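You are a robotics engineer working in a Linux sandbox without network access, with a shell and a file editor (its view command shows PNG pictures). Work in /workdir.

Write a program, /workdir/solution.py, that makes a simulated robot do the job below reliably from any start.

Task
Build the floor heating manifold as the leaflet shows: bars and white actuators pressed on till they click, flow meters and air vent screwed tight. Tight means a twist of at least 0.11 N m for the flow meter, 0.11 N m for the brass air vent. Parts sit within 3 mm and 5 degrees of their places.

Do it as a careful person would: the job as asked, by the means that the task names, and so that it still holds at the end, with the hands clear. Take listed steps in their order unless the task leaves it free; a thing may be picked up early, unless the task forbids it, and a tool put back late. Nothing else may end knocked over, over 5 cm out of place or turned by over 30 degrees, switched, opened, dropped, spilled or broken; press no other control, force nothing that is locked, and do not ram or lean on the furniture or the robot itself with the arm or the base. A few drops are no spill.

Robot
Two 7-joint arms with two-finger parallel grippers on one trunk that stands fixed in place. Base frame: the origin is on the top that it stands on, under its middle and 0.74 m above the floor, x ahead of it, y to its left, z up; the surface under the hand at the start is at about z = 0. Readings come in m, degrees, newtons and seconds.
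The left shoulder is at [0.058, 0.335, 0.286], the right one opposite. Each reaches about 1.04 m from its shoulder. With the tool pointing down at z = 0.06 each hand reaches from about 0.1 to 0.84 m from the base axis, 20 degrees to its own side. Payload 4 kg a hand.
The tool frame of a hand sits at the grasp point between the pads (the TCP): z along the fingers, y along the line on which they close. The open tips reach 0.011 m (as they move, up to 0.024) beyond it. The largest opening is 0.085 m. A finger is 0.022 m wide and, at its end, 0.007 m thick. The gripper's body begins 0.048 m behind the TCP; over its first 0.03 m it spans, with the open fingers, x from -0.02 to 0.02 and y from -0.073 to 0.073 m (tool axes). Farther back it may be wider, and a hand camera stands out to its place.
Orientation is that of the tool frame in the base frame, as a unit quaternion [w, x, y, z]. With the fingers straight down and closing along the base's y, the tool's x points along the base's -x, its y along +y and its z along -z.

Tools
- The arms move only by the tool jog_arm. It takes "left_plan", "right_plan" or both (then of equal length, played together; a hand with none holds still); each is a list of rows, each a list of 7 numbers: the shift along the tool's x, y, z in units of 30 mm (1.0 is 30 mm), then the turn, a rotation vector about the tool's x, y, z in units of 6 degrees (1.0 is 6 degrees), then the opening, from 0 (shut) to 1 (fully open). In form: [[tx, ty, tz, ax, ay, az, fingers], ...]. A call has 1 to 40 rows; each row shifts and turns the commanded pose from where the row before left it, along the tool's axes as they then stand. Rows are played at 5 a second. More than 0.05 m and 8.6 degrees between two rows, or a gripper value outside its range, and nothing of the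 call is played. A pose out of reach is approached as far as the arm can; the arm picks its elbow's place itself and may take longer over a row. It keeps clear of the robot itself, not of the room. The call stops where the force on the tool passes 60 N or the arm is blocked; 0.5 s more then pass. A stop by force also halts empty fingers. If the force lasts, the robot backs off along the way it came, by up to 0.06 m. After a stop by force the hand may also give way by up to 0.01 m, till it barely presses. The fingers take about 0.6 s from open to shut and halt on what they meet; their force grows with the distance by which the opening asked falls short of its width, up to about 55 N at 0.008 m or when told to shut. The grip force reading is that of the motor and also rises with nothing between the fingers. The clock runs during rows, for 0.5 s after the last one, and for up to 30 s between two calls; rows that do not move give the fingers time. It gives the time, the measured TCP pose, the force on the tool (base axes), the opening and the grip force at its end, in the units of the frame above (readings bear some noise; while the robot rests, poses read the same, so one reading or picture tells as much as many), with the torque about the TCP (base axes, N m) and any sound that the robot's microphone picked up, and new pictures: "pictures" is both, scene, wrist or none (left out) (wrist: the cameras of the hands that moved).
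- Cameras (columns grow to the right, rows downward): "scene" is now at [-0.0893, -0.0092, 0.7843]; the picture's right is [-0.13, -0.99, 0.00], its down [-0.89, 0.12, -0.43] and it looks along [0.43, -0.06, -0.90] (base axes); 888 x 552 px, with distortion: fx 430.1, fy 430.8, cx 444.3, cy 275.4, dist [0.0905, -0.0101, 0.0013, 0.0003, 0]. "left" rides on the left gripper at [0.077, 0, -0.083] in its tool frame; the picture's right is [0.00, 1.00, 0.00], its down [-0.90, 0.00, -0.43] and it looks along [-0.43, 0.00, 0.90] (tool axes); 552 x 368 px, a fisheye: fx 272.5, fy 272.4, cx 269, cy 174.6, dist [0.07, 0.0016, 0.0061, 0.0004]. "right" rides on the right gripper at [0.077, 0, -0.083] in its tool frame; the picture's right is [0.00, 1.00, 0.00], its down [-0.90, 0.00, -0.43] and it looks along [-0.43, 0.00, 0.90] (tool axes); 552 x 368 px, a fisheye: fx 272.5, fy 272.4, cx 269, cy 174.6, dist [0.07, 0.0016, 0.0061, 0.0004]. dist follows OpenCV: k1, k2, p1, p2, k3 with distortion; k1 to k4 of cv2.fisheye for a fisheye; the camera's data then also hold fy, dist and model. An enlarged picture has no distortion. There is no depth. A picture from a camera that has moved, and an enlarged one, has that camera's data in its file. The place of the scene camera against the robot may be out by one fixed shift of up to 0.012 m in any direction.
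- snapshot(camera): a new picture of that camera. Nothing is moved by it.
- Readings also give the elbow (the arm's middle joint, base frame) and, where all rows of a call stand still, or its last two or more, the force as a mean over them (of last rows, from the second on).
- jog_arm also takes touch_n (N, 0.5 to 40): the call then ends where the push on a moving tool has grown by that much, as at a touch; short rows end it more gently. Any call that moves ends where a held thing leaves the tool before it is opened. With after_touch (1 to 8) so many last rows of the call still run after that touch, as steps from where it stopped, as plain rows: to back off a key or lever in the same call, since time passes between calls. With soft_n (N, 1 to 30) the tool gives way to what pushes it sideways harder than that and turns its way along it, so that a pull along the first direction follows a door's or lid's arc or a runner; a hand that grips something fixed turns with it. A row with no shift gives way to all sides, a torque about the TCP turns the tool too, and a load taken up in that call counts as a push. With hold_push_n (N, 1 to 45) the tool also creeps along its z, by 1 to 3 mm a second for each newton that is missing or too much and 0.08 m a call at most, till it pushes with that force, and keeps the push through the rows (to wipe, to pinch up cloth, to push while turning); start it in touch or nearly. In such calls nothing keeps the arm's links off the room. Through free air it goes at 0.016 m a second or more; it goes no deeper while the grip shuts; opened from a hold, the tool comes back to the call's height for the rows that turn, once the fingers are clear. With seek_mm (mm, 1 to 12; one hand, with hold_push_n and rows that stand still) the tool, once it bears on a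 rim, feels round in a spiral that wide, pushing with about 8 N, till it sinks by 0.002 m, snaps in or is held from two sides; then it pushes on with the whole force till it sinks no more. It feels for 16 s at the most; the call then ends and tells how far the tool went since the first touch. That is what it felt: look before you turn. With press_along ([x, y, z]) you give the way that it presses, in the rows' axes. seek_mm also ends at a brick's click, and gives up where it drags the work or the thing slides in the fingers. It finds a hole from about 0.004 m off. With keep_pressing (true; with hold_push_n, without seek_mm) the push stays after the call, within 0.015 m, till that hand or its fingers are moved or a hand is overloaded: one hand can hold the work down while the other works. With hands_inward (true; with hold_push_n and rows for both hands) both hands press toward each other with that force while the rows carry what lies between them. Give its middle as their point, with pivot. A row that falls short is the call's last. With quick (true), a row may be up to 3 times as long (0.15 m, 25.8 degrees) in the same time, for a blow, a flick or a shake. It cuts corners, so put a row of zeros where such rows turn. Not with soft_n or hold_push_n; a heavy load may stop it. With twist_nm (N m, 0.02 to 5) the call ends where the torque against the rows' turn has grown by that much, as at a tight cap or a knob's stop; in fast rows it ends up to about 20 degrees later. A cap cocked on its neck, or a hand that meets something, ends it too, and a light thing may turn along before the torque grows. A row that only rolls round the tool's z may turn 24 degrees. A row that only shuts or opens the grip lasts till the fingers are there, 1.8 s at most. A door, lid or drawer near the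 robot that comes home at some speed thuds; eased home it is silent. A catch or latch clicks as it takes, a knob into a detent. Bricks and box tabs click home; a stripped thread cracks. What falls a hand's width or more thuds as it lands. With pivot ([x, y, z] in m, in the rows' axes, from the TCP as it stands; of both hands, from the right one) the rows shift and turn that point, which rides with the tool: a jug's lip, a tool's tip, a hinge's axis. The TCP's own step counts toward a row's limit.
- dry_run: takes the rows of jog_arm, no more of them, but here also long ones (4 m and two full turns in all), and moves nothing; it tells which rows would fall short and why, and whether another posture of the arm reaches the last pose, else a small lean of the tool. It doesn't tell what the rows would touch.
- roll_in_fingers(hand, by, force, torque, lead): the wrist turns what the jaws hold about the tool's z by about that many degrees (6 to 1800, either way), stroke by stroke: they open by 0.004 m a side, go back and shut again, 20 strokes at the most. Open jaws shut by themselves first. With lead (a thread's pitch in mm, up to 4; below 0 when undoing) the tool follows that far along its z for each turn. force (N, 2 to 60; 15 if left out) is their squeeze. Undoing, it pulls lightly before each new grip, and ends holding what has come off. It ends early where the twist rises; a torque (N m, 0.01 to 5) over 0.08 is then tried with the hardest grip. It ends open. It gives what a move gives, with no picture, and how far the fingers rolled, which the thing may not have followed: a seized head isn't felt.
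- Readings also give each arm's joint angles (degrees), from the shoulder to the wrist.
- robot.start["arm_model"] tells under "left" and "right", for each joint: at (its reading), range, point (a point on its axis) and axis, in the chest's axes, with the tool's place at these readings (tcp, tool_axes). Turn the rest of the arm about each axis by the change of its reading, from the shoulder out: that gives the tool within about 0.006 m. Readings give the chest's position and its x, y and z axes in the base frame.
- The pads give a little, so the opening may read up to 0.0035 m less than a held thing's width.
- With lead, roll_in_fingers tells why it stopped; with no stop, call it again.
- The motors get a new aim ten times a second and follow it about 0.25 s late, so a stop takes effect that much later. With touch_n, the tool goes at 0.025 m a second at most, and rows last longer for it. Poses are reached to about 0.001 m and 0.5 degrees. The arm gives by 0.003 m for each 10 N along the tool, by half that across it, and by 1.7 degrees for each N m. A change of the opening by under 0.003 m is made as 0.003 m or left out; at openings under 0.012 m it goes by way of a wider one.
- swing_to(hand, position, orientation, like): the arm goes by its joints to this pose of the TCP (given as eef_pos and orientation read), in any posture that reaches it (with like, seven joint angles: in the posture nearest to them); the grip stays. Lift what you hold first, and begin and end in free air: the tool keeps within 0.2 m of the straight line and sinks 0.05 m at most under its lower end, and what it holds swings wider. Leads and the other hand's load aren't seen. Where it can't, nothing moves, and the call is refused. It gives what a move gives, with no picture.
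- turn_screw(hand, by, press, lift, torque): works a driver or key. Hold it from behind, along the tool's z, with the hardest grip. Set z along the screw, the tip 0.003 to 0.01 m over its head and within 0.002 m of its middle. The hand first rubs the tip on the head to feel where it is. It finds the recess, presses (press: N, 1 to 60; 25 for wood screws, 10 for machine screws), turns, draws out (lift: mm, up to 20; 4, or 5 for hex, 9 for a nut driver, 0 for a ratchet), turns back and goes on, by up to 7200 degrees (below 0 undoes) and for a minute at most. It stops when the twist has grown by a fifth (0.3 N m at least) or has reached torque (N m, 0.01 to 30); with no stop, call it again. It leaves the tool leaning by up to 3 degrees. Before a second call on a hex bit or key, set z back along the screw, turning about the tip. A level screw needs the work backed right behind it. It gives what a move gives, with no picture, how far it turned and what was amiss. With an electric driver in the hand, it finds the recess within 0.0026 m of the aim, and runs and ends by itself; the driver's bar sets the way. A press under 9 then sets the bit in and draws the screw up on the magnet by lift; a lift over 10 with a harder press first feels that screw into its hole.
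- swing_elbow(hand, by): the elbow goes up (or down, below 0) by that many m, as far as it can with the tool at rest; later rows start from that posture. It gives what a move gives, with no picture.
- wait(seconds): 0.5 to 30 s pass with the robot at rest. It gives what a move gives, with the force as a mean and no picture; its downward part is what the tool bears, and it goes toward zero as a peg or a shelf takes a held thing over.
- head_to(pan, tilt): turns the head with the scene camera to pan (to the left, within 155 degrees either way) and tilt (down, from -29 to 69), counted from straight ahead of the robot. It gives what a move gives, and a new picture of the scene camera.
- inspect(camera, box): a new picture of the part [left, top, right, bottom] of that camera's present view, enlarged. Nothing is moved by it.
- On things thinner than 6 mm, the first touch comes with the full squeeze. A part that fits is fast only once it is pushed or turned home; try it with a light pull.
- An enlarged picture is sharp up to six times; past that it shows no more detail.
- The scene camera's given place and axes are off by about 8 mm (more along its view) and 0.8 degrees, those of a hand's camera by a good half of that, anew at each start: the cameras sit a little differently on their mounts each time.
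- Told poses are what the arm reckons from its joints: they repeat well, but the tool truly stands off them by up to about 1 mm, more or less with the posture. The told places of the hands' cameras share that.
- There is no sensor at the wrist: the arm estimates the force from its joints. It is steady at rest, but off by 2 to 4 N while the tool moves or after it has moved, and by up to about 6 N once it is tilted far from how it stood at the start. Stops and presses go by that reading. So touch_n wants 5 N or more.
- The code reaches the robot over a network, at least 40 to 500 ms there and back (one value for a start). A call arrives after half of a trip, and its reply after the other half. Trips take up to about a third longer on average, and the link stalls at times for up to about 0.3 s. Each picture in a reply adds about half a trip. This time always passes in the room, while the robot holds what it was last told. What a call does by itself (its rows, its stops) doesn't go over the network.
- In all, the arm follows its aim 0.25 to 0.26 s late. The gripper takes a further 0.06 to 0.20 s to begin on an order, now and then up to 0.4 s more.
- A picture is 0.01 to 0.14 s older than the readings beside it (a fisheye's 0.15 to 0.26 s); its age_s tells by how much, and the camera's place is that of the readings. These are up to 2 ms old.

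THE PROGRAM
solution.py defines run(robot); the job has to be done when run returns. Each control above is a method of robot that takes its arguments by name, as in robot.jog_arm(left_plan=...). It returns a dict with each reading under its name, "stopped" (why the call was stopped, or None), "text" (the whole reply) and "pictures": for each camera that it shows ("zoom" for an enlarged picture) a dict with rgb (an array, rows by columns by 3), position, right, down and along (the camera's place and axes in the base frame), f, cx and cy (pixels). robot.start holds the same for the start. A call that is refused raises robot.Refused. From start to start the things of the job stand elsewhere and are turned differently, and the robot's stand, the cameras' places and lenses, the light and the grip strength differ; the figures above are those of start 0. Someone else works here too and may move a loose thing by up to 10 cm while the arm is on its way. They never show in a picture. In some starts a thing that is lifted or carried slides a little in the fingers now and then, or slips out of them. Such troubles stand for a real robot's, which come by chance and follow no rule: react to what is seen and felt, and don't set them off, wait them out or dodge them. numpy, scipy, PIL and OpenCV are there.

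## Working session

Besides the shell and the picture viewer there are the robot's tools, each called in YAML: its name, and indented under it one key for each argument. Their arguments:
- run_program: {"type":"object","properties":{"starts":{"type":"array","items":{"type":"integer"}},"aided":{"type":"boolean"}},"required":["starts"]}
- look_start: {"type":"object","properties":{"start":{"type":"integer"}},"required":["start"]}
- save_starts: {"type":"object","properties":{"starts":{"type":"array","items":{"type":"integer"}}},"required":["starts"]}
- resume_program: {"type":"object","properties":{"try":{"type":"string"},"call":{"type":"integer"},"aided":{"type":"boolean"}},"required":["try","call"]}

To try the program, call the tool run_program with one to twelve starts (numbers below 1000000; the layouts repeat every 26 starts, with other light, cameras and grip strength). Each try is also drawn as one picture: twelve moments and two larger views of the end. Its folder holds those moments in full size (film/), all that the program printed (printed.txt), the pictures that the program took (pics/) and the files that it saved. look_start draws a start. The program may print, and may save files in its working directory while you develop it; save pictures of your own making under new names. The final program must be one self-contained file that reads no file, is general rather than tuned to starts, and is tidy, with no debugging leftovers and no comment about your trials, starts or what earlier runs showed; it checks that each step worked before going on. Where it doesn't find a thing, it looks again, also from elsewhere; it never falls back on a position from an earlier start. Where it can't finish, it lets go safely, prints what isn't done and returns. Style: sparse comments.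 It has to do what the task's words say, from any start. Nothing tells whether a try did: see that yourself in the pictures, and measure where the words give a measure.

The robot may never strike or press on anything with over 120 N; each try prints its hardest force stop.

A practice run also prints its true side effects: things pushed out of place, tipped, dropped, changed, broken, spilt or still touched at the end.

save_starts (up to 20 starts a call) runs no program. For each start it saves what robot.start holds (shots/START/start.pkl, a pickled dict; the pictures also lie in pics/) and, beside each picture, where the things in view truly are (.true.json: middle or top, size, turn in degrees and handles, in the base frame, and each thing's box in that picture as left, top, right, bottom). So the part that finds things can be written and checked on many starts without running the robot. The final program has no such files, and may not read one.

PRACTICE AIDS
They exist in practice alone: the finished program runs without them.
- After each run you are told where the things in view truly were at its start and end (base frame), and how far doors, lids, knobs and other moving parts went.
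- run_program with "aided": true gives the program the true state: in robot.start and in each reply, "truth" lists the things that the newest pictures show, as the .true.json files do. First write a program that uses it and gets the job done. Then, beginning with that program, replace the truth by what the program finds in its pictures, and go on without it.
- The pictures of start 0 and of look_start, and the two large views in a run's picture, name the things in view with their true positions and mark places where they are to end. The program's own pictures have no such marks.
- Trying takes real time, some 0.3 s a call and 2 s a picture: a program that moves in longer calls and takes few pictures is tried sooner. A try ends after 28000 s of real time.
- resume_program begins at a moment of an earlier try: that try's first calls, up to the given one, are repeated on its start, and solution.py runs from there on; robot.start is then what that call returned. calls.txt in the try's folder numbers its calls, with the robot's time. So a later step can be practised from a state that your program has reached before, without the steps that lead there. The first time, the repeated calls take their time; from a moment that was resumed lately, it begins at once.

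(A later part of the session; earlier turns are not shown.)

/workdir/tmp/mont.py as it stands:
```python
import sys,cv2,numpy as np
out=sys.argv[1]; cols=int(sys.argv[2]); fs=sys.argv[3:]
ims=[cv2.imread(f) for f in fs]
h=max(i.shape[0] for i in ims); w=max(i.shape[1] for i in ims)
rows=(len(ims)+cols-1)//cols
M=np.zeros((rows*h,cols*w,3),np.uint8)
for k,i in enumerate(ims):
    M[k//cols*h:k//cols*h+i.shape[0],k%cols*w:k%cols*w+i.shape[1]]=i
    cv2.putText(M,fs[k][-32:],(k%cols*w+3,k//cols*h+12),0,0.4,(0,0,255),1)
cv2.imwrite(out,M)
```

View /workdir/tmp/m.png

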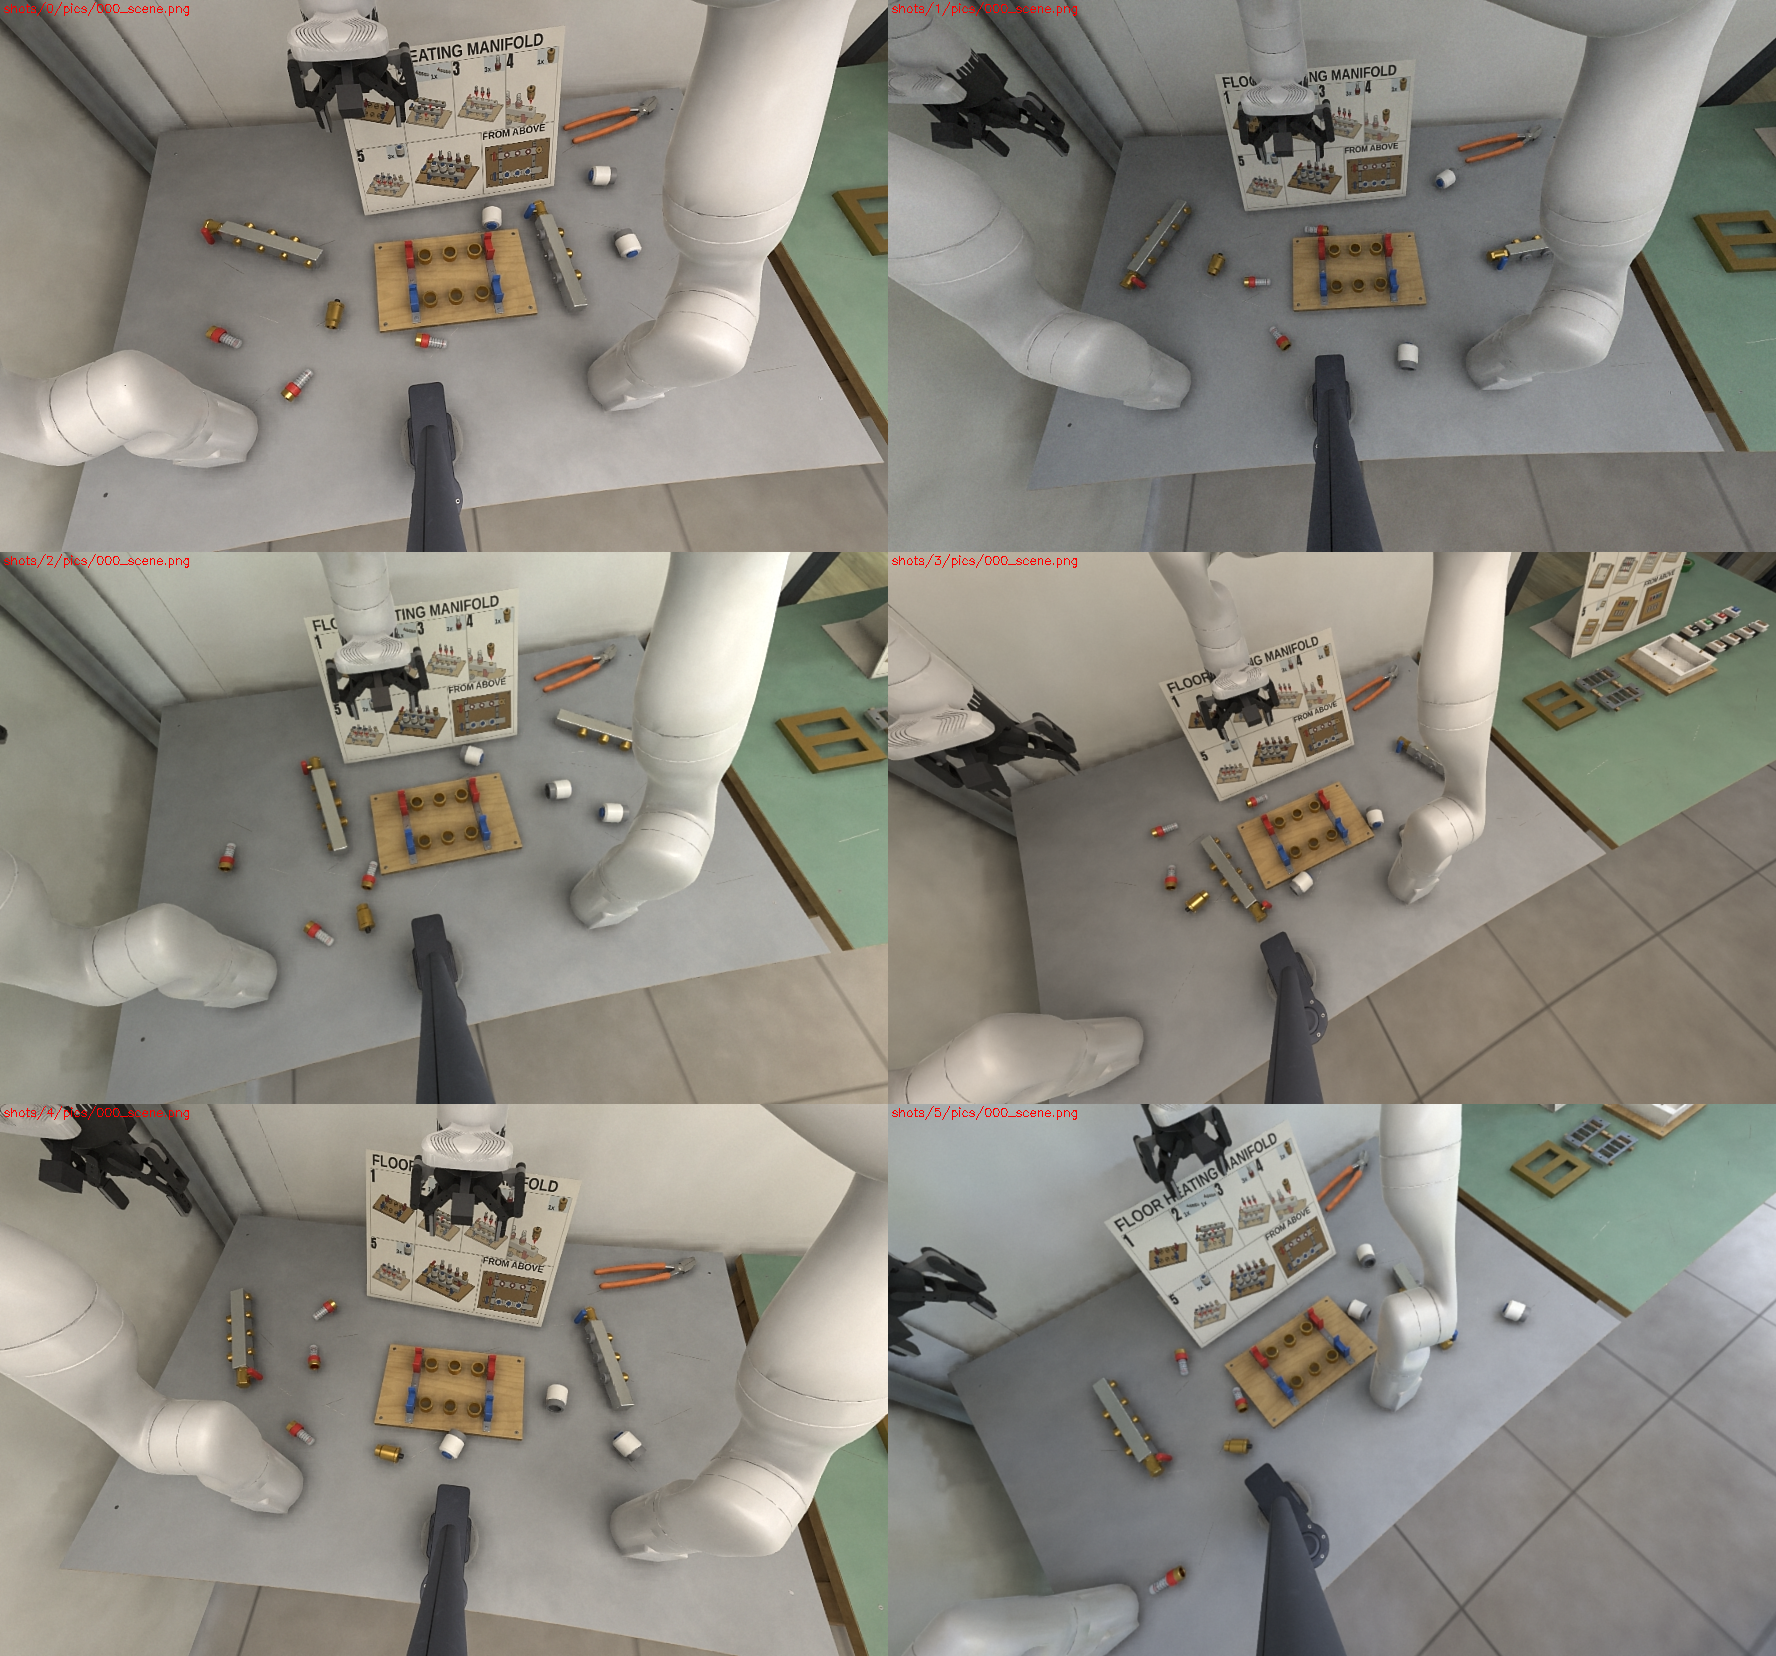

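View /workdir/tmp/m2.png

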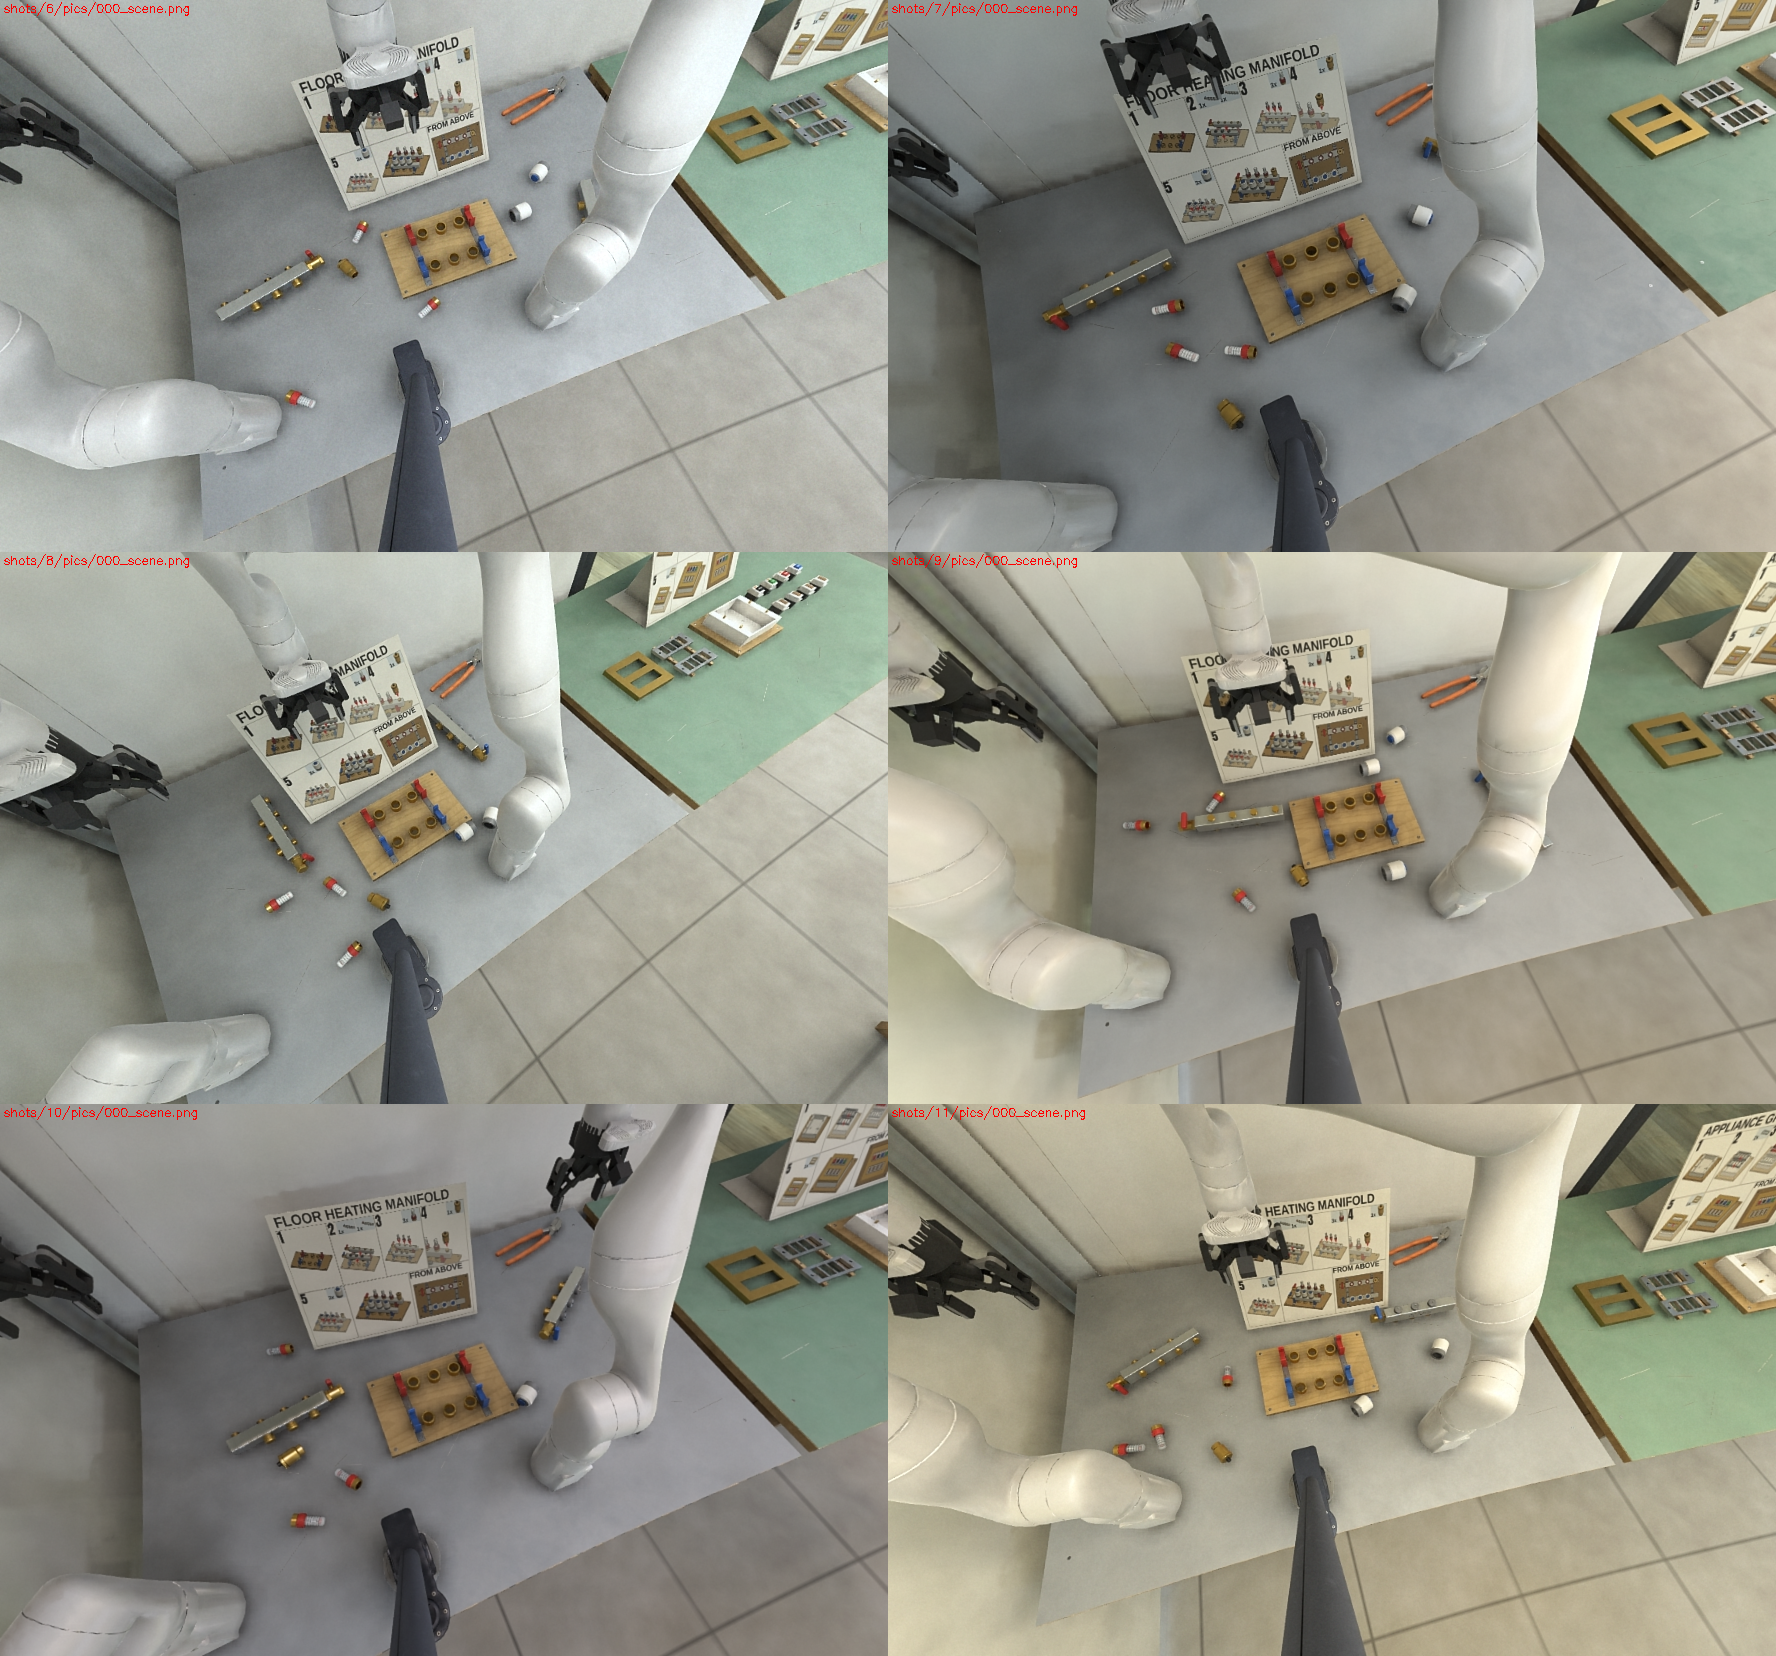

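```bash
cd /workdir; python3 tmp/mont.py tmp/m.png 2 shots/{12,13,14,15,16,17,18}/pics/000_scene.png
python3 tmp/mont.py tmp/m2.png 2 shots/{19,20,21,22,23,24,25}/pics/000_scene.png
python3 - <<'E'
import json,pickle
for s in range(26):
    d=pickle.load(open(f'shots/{s}/start.pkl','rb'))
    T={}
    for c in ['scene','left','right']:
        for t in json.load(open(f'shots/{s}/pics/000_{c}.true.json'))['things']:
            T[(t['name'],tuple(t['centre']))]=t
    print('==',s,d['left_eef_pos'],d['right_eef_pos'],d['head pan, tilt'], d['pictures']['scene']['position'], d['pictures']['scene']['f'])
    for k in sorted(T):
        t=T[k]; print('   ',t['name'][:10],t['centre'],t['yaw'],t['tilt'],end=';')
    print()
E
```

```text
== 0 [0.3406, 0.5261, 0.3671] [0.3741, 0.0421, 0.3511] [-7.4, 64.3] [-0.0893 -0.0092  0.7843] 430.1
    blue manif [0.319, -0.288, 0.018] -175.0 80;    brass air  [0.245, 0.156, 0.015] 167.0 88;    flow meter [0.123, 0.219, 0.012] -42.0 98;    flow meter [0.168, -0.018, 0.012] -105.0 98;    flow meter [0.224, 0.349, 0.012] -121.0 98;    manifold l [0.576, -0.112, 0.133] -86.0 0;    red manifo [0.415, 0.292, 0.018] -116.0 80;    valve actu [0.321, -0.432, 0.02] 5.0 90;    valve actu [0.421, -0.175, 0.02] 80.0 90;    valve actu [0.495, -0.43, 0.02] -100.0 90;
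== 1 [0.4074, 0.4762, 0.2937] [0.3733, 0.0486, 0.3038] [-3.0, 64.2] [-0.0886 -0.0037  0.7845] 359.8
    blue manif [0.325, -0.51, 0.018] -82.0 80;    brass air  [0.326, 0.254, 0.015] 162.0 88;    flow meter [0.139, 0.105, 0.012] 36.0 98;    flow meter [0.274, 0.157, 0.012] -89.0 98;    flow meter [0.41, 0.016, 0.012] 78.0 98;    manifold l [0.589, -0.007, 0.133] -87.0 0;    red manifo [0.387, 0.395, 0.018] -25.0 80;    valve actu [0.083, -0.163, 0.02] 170.0 90;    valve actu [0.135, -0.428, 0.02] -89.0 90;    valve actu [0.543, -0.331, 0.02] -56.0 90;
== 2 [0.3473, 0.5224, 0.3646] [0.3767, 0.0048, 0.2893] [-11.3, 63.8] [-0.0892 -0.0141  0.785 ] 402.5
    blue manif [0.442, -0.503, 0.018] 55.0 80;    brass air  [0.115, 0.116, 0.015] 7.0 88;    flow meter [0.105, 0.203, 0.012] -134.0 98;    flow meter [0.203, 0.096, 0.012] -21.0 98;    flow meter [0.303, 0.374, 0.012] -8.0 98;    manifold l [0.587, -0.088, 0.133] -90.0 0;    red manifo [0.385, 0.169, 0.018] -171.0 80;    valve actu [0.234, -0.433, 0.02] -104.0 90;    valve actu [0.313, -0.34, 0.02] 87.0 90;    valve actu [0.443, -0.173, 0.02] -32.0 90;
== 3 [0.4134, 0.2016, 0.3303] [0.4408, -0.1295, 0.2621] [-28.9, 61.8] [-0.0941 -0.0363  0.7875] 339.1
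    blue manif [0.317, -0.595, 0.018] -159.0 80;    brass air  [0.246, 0.122, 0.015] -72.0 88;    flow meter [0.333, 0.155, 0.012] -15.0 98;    flow meter [0.438, -0.102, 0.012] -86.0 98;    flow meter [0.463, 0.133, 0.012] -88.0 98;    manifold l [0.583, -0.222, 0.133] -89.0 0;    red manifo [0.261, 0.029, 0.018] 10.0 80;    valve actu [0.157, -0.397, 0.02] -17.0 90;    valve actu [0.171, -0.104, 0.02] 107.0 90;    valve actu [0.242, -0.35, 0.02] -19.0 90;
== 4 [0.3888, 0.4902, 0.3413] [0.3755, 0.0216, 0.3656] [6.5, 62.8] [-0.0868  0.0084  0.7862] 401.4
    blue manif [0.408, -0.294, 0.018] -166.0 80;    brass air  [0.141, 0.131, 0.015] 82.0 88;    flow meter [0.162, 0.313, 0.012] -120.0 98;    flow meter [0.338, 0.335, 0.012] 19.0 98;    flow meter [0.462, 0.343, 0.012] 138.0 98;    manifold l [0.596, 0.037, 0.133] -96.0 0;    red manifo [0.367, 0.498, 0.018] 21.0 80;    valve actu [0.17, 0.012, 0.02] -112.0 90;    valve actu [0.21, -0.324, 0.02] -137.0 90;    valve actu [0.296, -0.191, 0.02] 171.0 90;
== 5 [0.42, 0.1867, 0.3382] [0.4959, -0.2223, 0.31] [-39.4, 66.4] [-0.1075 -0.043   0.7817] 382.0
    blue manif [0.168, -0.529, 0.018] -15.0 80;    brass air  [0.162, 0.002, 0.015] 48.0 88;    flow meter [0.041, 0.231, 0.012] 79.0 98;    flow meter [0.249, -0.056, 0.012] -15.0 98;    flow meter [0.405, -0.006, 0.012] 158.0 98;    manifold l [0.518, -0.265, 0.133] -88.0 0;    red manifo [0.34, 0.151, 0.018] -1.0 80;    valve actu [0.017, -0.68, 0.02] -157.0 90;    valve actu [0.253, -0.403, 0.02] -160.0 90;    valve actu [0.367, -0.524, 0.02] 157.0 90;
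== 6 [0.4764, 0.4078, 0.3257] [0.3646, -0.0921, 0.3408] [-21.0, 66.4] [-0.0966 -0.0244  0.7817] 337.9
    blue manif [0.218, -0.548, 0.018] -17.0 80;    brass air  [0.322, 0.078, 0.015] -154.0 88;    flow meter [0.063, 0.239, 0.012] -131.0 98;    flow meter [0.154, -0.074, 0.012] 111.0 98;    flow meter [0.41, 0.024, 0.012] 136.0 98;    manifold l [0.596, -0.171, 0.133] -87.0 0;    red manifo [0.335, 0.248, 0.018] 105.0 80;    valve actu [0.313, -0.387, 0.02] 96.0 90;    valve actu [0.339, -0.66, 0.02] -101.0 90;    valve actu [0.41, -0.488, 0.02] -56.0 90;
== 7 [0.5206, 0.3502, 0.2733] [0.4574, -0.0481, 0.3627] [-24.3, 62.8] [-0.0929 -0.0303  0.7861] 427.0
    blue manif [0.411, -0.618, 0.018] -145.0 80;    brass air  [0.104, 0.079, 0.015] 20.0 88;    flow meter [0.207, 0.03, 0.012] 57.0 98;    flow meter [0.249, 0.126, 0.012] -134.0 98;    flow meter [0.351, 0.129, 0.012] 75.0 98;    manifold l [0.577, -0.154, 0.133] -91.0 0;    red manifo [0.439, 0.212, 0.018] -82.0 80;    valve actu [0.161, -0.55, 0.02] -25.0 90;    valve actu [0.171, -0.3, 0.02] 126.0 90;    valve actu [0.328, -0.429, 0.02] 40.0 90;
== 8 [0.4035, 0.2206, 0.3206] [0.4492, -0.0992, 0.2763] [-34.1, 64.6] [-0.1013 -0.0397  0.7839] 334.4
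    blue manif [0.457, -0.453, 0.018] 6.0 80;    brass air  [0.144, -0.014, 0.015] 28.0 88;    flow meter [0.082, 0.096, 0.012] 102.0 98;    flow meter [0.236, 0.056, 0.012] -159.0 98;    flow meter [0.279, 0.175, 0.012] -84.0 98;    manifold l [0.537, -0.17, 0.133] -87.0 0;    red manifo [0.44, 0.106, 0.018] 4.0 80;    valve actu [0.172, -0.366, 0.02] 125.0 90;    valve actu [0.177, -0.285, 0.02] -85.0 90;    valve actu [0.231, -0.644, 0.02] -139.0 90;
== 9 [0.4474, 0.4129, 0.2992] [0.3761, -0.0093, 0.3157] [-14.5, 62.4] [-0.0881 -0.0186  0.7868] 357.1
    blue manif [0.233, -0.564, 0.018] -172.0 80;    brass air  [0.19, -0.011, 0.015] 119.0 88;    flow meter [0.162, 0.12, 0.012] -147.0 98;    flow meter [0.415, 0.344, 0.012] 72.0 98;    flow meter [0.436, 0.155, 0.012] 134.0 98;    manifold l [0.585, -0.081, 0.133] -91.0 0;    red manifo [0.364, 0.116, 0.03] -95.0 0;    valve actu [0.142, -0.225, 0.02] 92.0 90;    valve actu [0.435, -0.259, 0.02] 94.0 90;    valve actu [0.522, -0.363, 0.02] -67.0 90;
== 10 [0.4363, 0.3232, 0.3525] [0.4818, -0.549, 0.2723] [-22.2, 60.5] [-0.0886 -0.0292  0.7892] 377.7
    blue manif [0.423, -0.566, 0.018] -52.0 80;    brass air  [0.28, 0.167, 0.015] -71.0 88;    flow meter [0.144, 0.159, 0.012] -114.0 98;    flow meter [0.193, 0.071, 0.012] 37.0 98;    flow meter [0.555, 0.139, 0.012] 74.0 98;    red manifo [0.369, 0.151, 0.018] 101.0 80;    valve actu [0.182, -0.627, 0.02] -83.0 90;    valve actu [0.22, -0.352, 0.02] -57.0 90;    water pump [0.66, -0.611, 0.008] -76.0 1;
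== 11 [0.3868, 0.4406, 0.3049] [0.3757, 0.023, 0.3059] [-13.8, 64.7] [-0.0913 -0.0169  0.7838] 322.3
    blue manif [0.409, -0.385, 0.03] -90.0 0;    brass air  [0.13, 0.187, 0.015] 33.0 88;    flow meter [0.194, 0.39, 0.012] -97.0 98;    flow meter [0.205, 0.326, 0.012] -169.0 98;    flow meter [0.332, 0.156, 0.012] -4.0 98;    manifold l [0.559, -0.124, 0.133] -92.0 0;    red manifo [0.419, 0.326, 0.018] -62.0 80;    valve actu [0.093, -0.487, 0.02] 15.0 90;    valve actu [0.165, -0.167, 0.02] -155.0 90;    valve actu [0.278, -0.421, 0.02] 143.0 90;
== 12 [0.4931, 0.3906, 0.3365] [0.4568, -0.0532, 0.2788] [-31.3, 64.2] [-0.0989 -0.0372  0.7844] 402.1
    blue manif [0.29, -0.476, 0.018] -91.0 80;    brass air  [0.23, 0.002, 0.015] -34.0 88;    flow meter [0.119, 0.198, 0.012] 104.0 98;    flow meter [0.129, 0.028, 0.012] -120.0 98;    flow meter [0.187, 0.116, 0.012] 160.0 98;    manifold l [0.565, -0.223, 0.133] -79.0 0;    red manifo [0.38, 0.114, 0.018] 178.0 80;    valve actu [0.173, -0.279, 0.02] 161.0 90;    valve actu [0.195, -0.498, 0.02] 151.0 90;    valve actu [0.281, -0.672, 0.02] 68.0 90;
== 13 [0.4538, 0.2986, 0.3202] [0.451, -0.0889, 0.3037] [-26.2, 67.8] [-0.1011 -0.029   0.7801] 340.4
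    blue manif [0.341, -0.572, 0.018] -106.0 80;    brass air  [0.441, -0.113, 0.015] -106.0 88;    flow meter [0.077, 0.178, 0.012] 143.0 98;    flow meter [0.202, 0.062, 0.012] -68.0 98;    flow meter [0.445, 0.238, 0.012] 22.0 98;    manifold l [0.6, -0.244, 0.133] -84.0 0;    red manifo [0.473, 0.104, 0.018] -174.0 80;    valve actu [0.155, -0.473, 0.02] 123.0 90;    valve actu [0.171, -0.277, 0.02] 149.0 90;    valve actu [0.194, -0.377, 0.02] -93.0 90;
== 14 [0.4271, 0.4667, 0.2644] [0.3736, 0.046, 0.2658] [4.4, 64.2] [-0.0888  0.0054  0.7844] 414.9
    blue manif [0.422, -0.377, 0.018] 10.0 80;    brass air  [0.414, -0.033, 0.015] 77.0 88;    flow meter [0.133, 0.154, 0.012] -62.0 98;    flow meter [0.146, 0.443, 0.012] -97.0 98;    flow meter [0.369, 0.224, 0.012] -158.0 98;    manifold l [0.603, 0.018, 0.133] -84.0 0;    red manifo [0.317, 0.412, 0.018] 81.0 80;    valve actu [0.078, -0.192, 0.02] 50.0 90;    valve actu [0.232, -0.269, 0.02] 40.0 90;    valve actu [0.351, -0.242, 0.02] 66.0 90;
== 15 [0.4264, 0.1724, 0.3119] [0.4309, -0.158, 0.3253] [-27.0, 55.0] [-0.0842 -0.0386  0.797 ] 341.4
    blue manif [0.481, -0.551, 0.018] 100.0 80;    brass air  [0.117, -0.001, 0.015] 117.0 88;    flow meter [0.159, -0.098, 0.012] -107.0 98;    flow meter [0.183, 0.148, 0.012] -108.0 98;    flow meter [0.298, 0.035, 0.012] -28.0 98;    manifold l [0.606, -0.155, 0.133] -97.0 0;    red manifo [0.417, 0.16, 0.018] -21.0 80;    valve actu [0.176, -0.598, 0.02] -160.0 90;    valve actu [0.187, -0.69, 0.02] 98.0 90;    valve actu [0.196, -0.489, 0.02] -67.0 90;
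== 16 [0.525, 0.3259, 0.2619] [0.4507, -0.0921, 0.267] [-21.3, 64.4] [-0.0938 -0.0259  0.7841] 444.8
    blue manif [0.256, -0.456, 0.018] 169.0 80;    brass air  [0.015, 0.109, 0.015] -88.0 88;    flow meter [0.248, 0.056, 0.012] -78.0 98;    flow meter [0.27, 0.143, 0.012] 130.0 98;    flow meter [0.334, 0.239, 0.012] 12.0 98;    manifold l [0.538, -0.152, 0.133] -93.0 0;    red manifo [0.369, -0.118, 0.018] -86.0 80;    valve actu [0.025, -0.453, 0.02] -44.0 90;    valve actu [0.218, -0.688, 0.02] 100.0 90;    valve actu [0.399, -0.59, 0.02] 64.0 90;
== 17 [0.4876, 0.3797, 0.3026] [0.3754, -0.0257, 0.325] [-5.5, 66.1] [-0.0918 -0.0065  0.7822] 370.8
    blue manif [0.336, -0.491, 0.018] -88.0 80;    brass air  [0.433, -0.008, 0.015] 166.0 88;    flow meter [0.078, 0.102, 0.012] -84.0 98;    flow meter [0.126, -0.002, 0.012] 165.0 98;    flow meter [0.434, 0.224, 0.012] 80.0 98;    manifold l [0.583, 0.034, 0.133] -89.0 0;    red manifo [0.313, 0.317, 0.018] 95.0 80;    valve actu [0.071, -0.467, 0.02] -89.0 90;    valve actu [0.206, -0.252, 0.02] -19.0 90;    valve actu [0.434, -0.272, 0.02] 83.0 90;
== 18 [0.4255, 0.1724, 0.35] [0.4304, -0.1619, 0.346] [-18.9, 58.2] [-0.0839 -0.0261  0.7924] 448.1
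    blue manif [0.313, -0.416, 0.018] -172.0 80;    brass air  [0.417, -0.136, 0.015] 28.0 88;    flow meter [0.179, -0.061, 0.012] -74.0 98;    flow meter [0.346, 0.214, 0.012] 133.0 98;    flow meter [0.452, 0.169, 0.012] -84.0 98;    manifold l [0.587, -0.277, 0.133] -97.0 0;    red manifo [0.453, 0.065, 0.018] 16.0 80;    valve actu [0.18, -0.539, 0.02] 129.0 90;    valve actu [0.294, -0.645, 0.02] 46.0 90;    valve actu [0.363, -0.561, 0.02] 58.0 90;
== 19 [0.4884, 0.2384, 0.3135] [0.4486, -0.102, 0.2819] [-17.2, 60.4] [-0.0861 -0.0229  0.7893] 325.6
    blue manif [0.387, -0.579, 0.018] 67.0 80;    brass air  [0.311, 0.044, 0.015] 46.0 88;    flow meter [0.215, 0.125, 0.012] -90.0 98;    flow meter [0.427, -0.025, 0.012] -24.0 98;    flow meter [0.479, 0.062, 0.012] -164.0 98;    manifold l [0.576, -0.202, 0.133] -93.0 0;    red manifo [0.466, 0.211, 0.018] 153.0 80;    valve actu [0.112, -0.649, 0.02] -23.0 90;    valve actu [0.23, -0.38, 0.02] -120.0 90;    valve actu [0.35, -0.381, 0.02] -16.0 90;
== 20 [0.4835, 0.5048, 0.2723] [0.3768, 0.0023, 0.3348] [6.8, 65.9] [-0.0918  0.0082  0.7823] 334.3
    blue manif [0.362, -0.415, 0.018] 156.0 80;    brass air  [0.364, 0.019, 0.015] 41.0 88;    flow meter [0.08, 0.198, 0.012] 48.0 98;    flow meter [0.285, 0.338, 0.012] 162.0 98;    flow meter [0.333, 0.273, 0.012] 172.0 98;    manifold l [0.513, 0.035, 0.133] -91.0 0;    red manifo [0.224, 0.526, 0.018] -82.0 80;    valve actu [0.092, 0.09, 0.02] 60.0 90;    valve actu [0.233, -0.267, 0.02] -3.0 90;    valve actu [0.474, -0.263, 0.02] 73.0 90;
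== 21 [0.4066, 0.2146, 0.365] [0.3644, -0.0935, 0.3601] [-15.7, 63.2] [-0.0897 -0.0198  0.7857] 335.4
    blue manif [0.467, -0.587, 0.018] 93.0 80;    brass air  [0.296, 0.123, 0.015] 81.0 88;    flow meter [0.116, 0.081, 0.012] 85.0 98;    flow meter [0.169, -0.072, 0.012] -29.0 98;    flow meter [0.201, 0.079, 0.012] 117.0 98;    manifold l [0.562, -0.178, 0.133] -85.0 0;    red manifo [0.477, 0.099, 0.018] 177.0 80;    valve actu [0.215, -0.508, 0.02] 0.0 90;    valve actu [0.301, -0.671, 0.02] -167.0 90;    valve actu [0.303, -0.36, 0.02] -137.0 90;
== 22 [0.4454, 0.1137, 0.3323] [0.4573, -0.2941, 0.3096] [-18.6, 68.8] [-0.0993 -0.0204  0.779 ] 316.3
    blue manif [0.295, -0.66, 0.018] 27.0 80;    brass air  [0.353, -0.046, 0.015] 35.0 88;    flow meter [0.219, 0.098, 0.012] -127.0 98;    flow meter [0.223, -0.047, 0.012] -120.0 98;    flow meter [0.43, -0.31, 0.012] -95.0 98;    manifold l [0.575, -0.224, 0.133] -86.0 0;    red manifo [0.442, 0.101, 0.018] 154.0 80;    valve actu [0.133, -0.494, 0.02] -129.0 90;    valve actu [0.276, -0.451, 0.02] -101.0 90;    valve actu [0.407, -0.499, 0.02] 32.0 90;
== 23 [0.3862, 0.251, 0.3219] [0.452, -0.0851, 0.2839] [-28.8, 62.5] [-0.0952 -0.0357  0.7865] 322.9
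    blue manif [0.4, -0.586, 0.018] 165.0 80;    brass air  [0.205, 0.123, 0.015] 133.0 88;    flow meter [0.129, 0.172, 0.012] 36.0 98;    flow meter [0.183, 0.068, 0.011] -158.0 98;    flow meter [0.338, 0.009, 0.012] 63.0 98;    manifold l [0.528, -0.218, 0.133] -93.0 0;    red manifo [0.418, 0.185, 0.018] 25.0 80;    valve actu [0.063, -0.483, 0.02] 33.0 90;    valve actu [0.169, -0.371, 0.02] -115.0 90;    valve actu [0.319, -0.383, 0.02] -21.0 90;
== 24 [0.416, 0.5692, 0.3312] [0.3742, 0.0374, 0.2885] [4.1, 66.5] [-0.0924  0.0049  0.7817] 363.0
    blue manif [0.369, -0.297, 0.018] 80.0 80;    brass air  [0.365, 0.265, 0.015] 128.0 88;    flow meter [0.181, 0.327, 0.012] -85.0 98;    flow meter [0.234, 0.353, 0.012] 80.0 98;    flow meter [0.25, 0.533, 0.012] -125.0 98;    manifold l [0.554, 0.063, 0.133] -90.0 0;    red manifo [0.17, 0.441, 0.018] -4.0 80;    valve actu [0.125, -0.222, 0.02] 15.0 90;    valve actu [0.223, -0.107, 0.02] -115.0 90;    valve actu [0.404, -0.044, 0.02] 19.0 90;
== 25 [0.5341, 0.3984, 0.3135] [0.4544, -0.0695, 0.28] [-17.7, 61.1] [-0.0874 -0.0232  0.7884] 321.9
    blue manif [0.452, -0.639, 0.018] 68.0 80;    brass air  [0.424, -0.112, 0.015] -117.0 88;    flow meter [0.169, 0.203, 0.012] -34.0 98;    flow meter [0.247, 0.14, 0.012] 84.0 98;    flow meter [0.344, 0.062, 0.012] -133.0 98;    manifold l [0.571, -0.164, 0.133] -89.0 0;    red manifo [0.509, 0.191, 0.018] 54.0 80;    valve actu [0.255, -0.609, 0.02] 114.0 90;    valve actu [0.311, -0.413, 0.02] 54.0 90;    valve actu [0.416, -0.292, 0.02] -120.0 90;
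```

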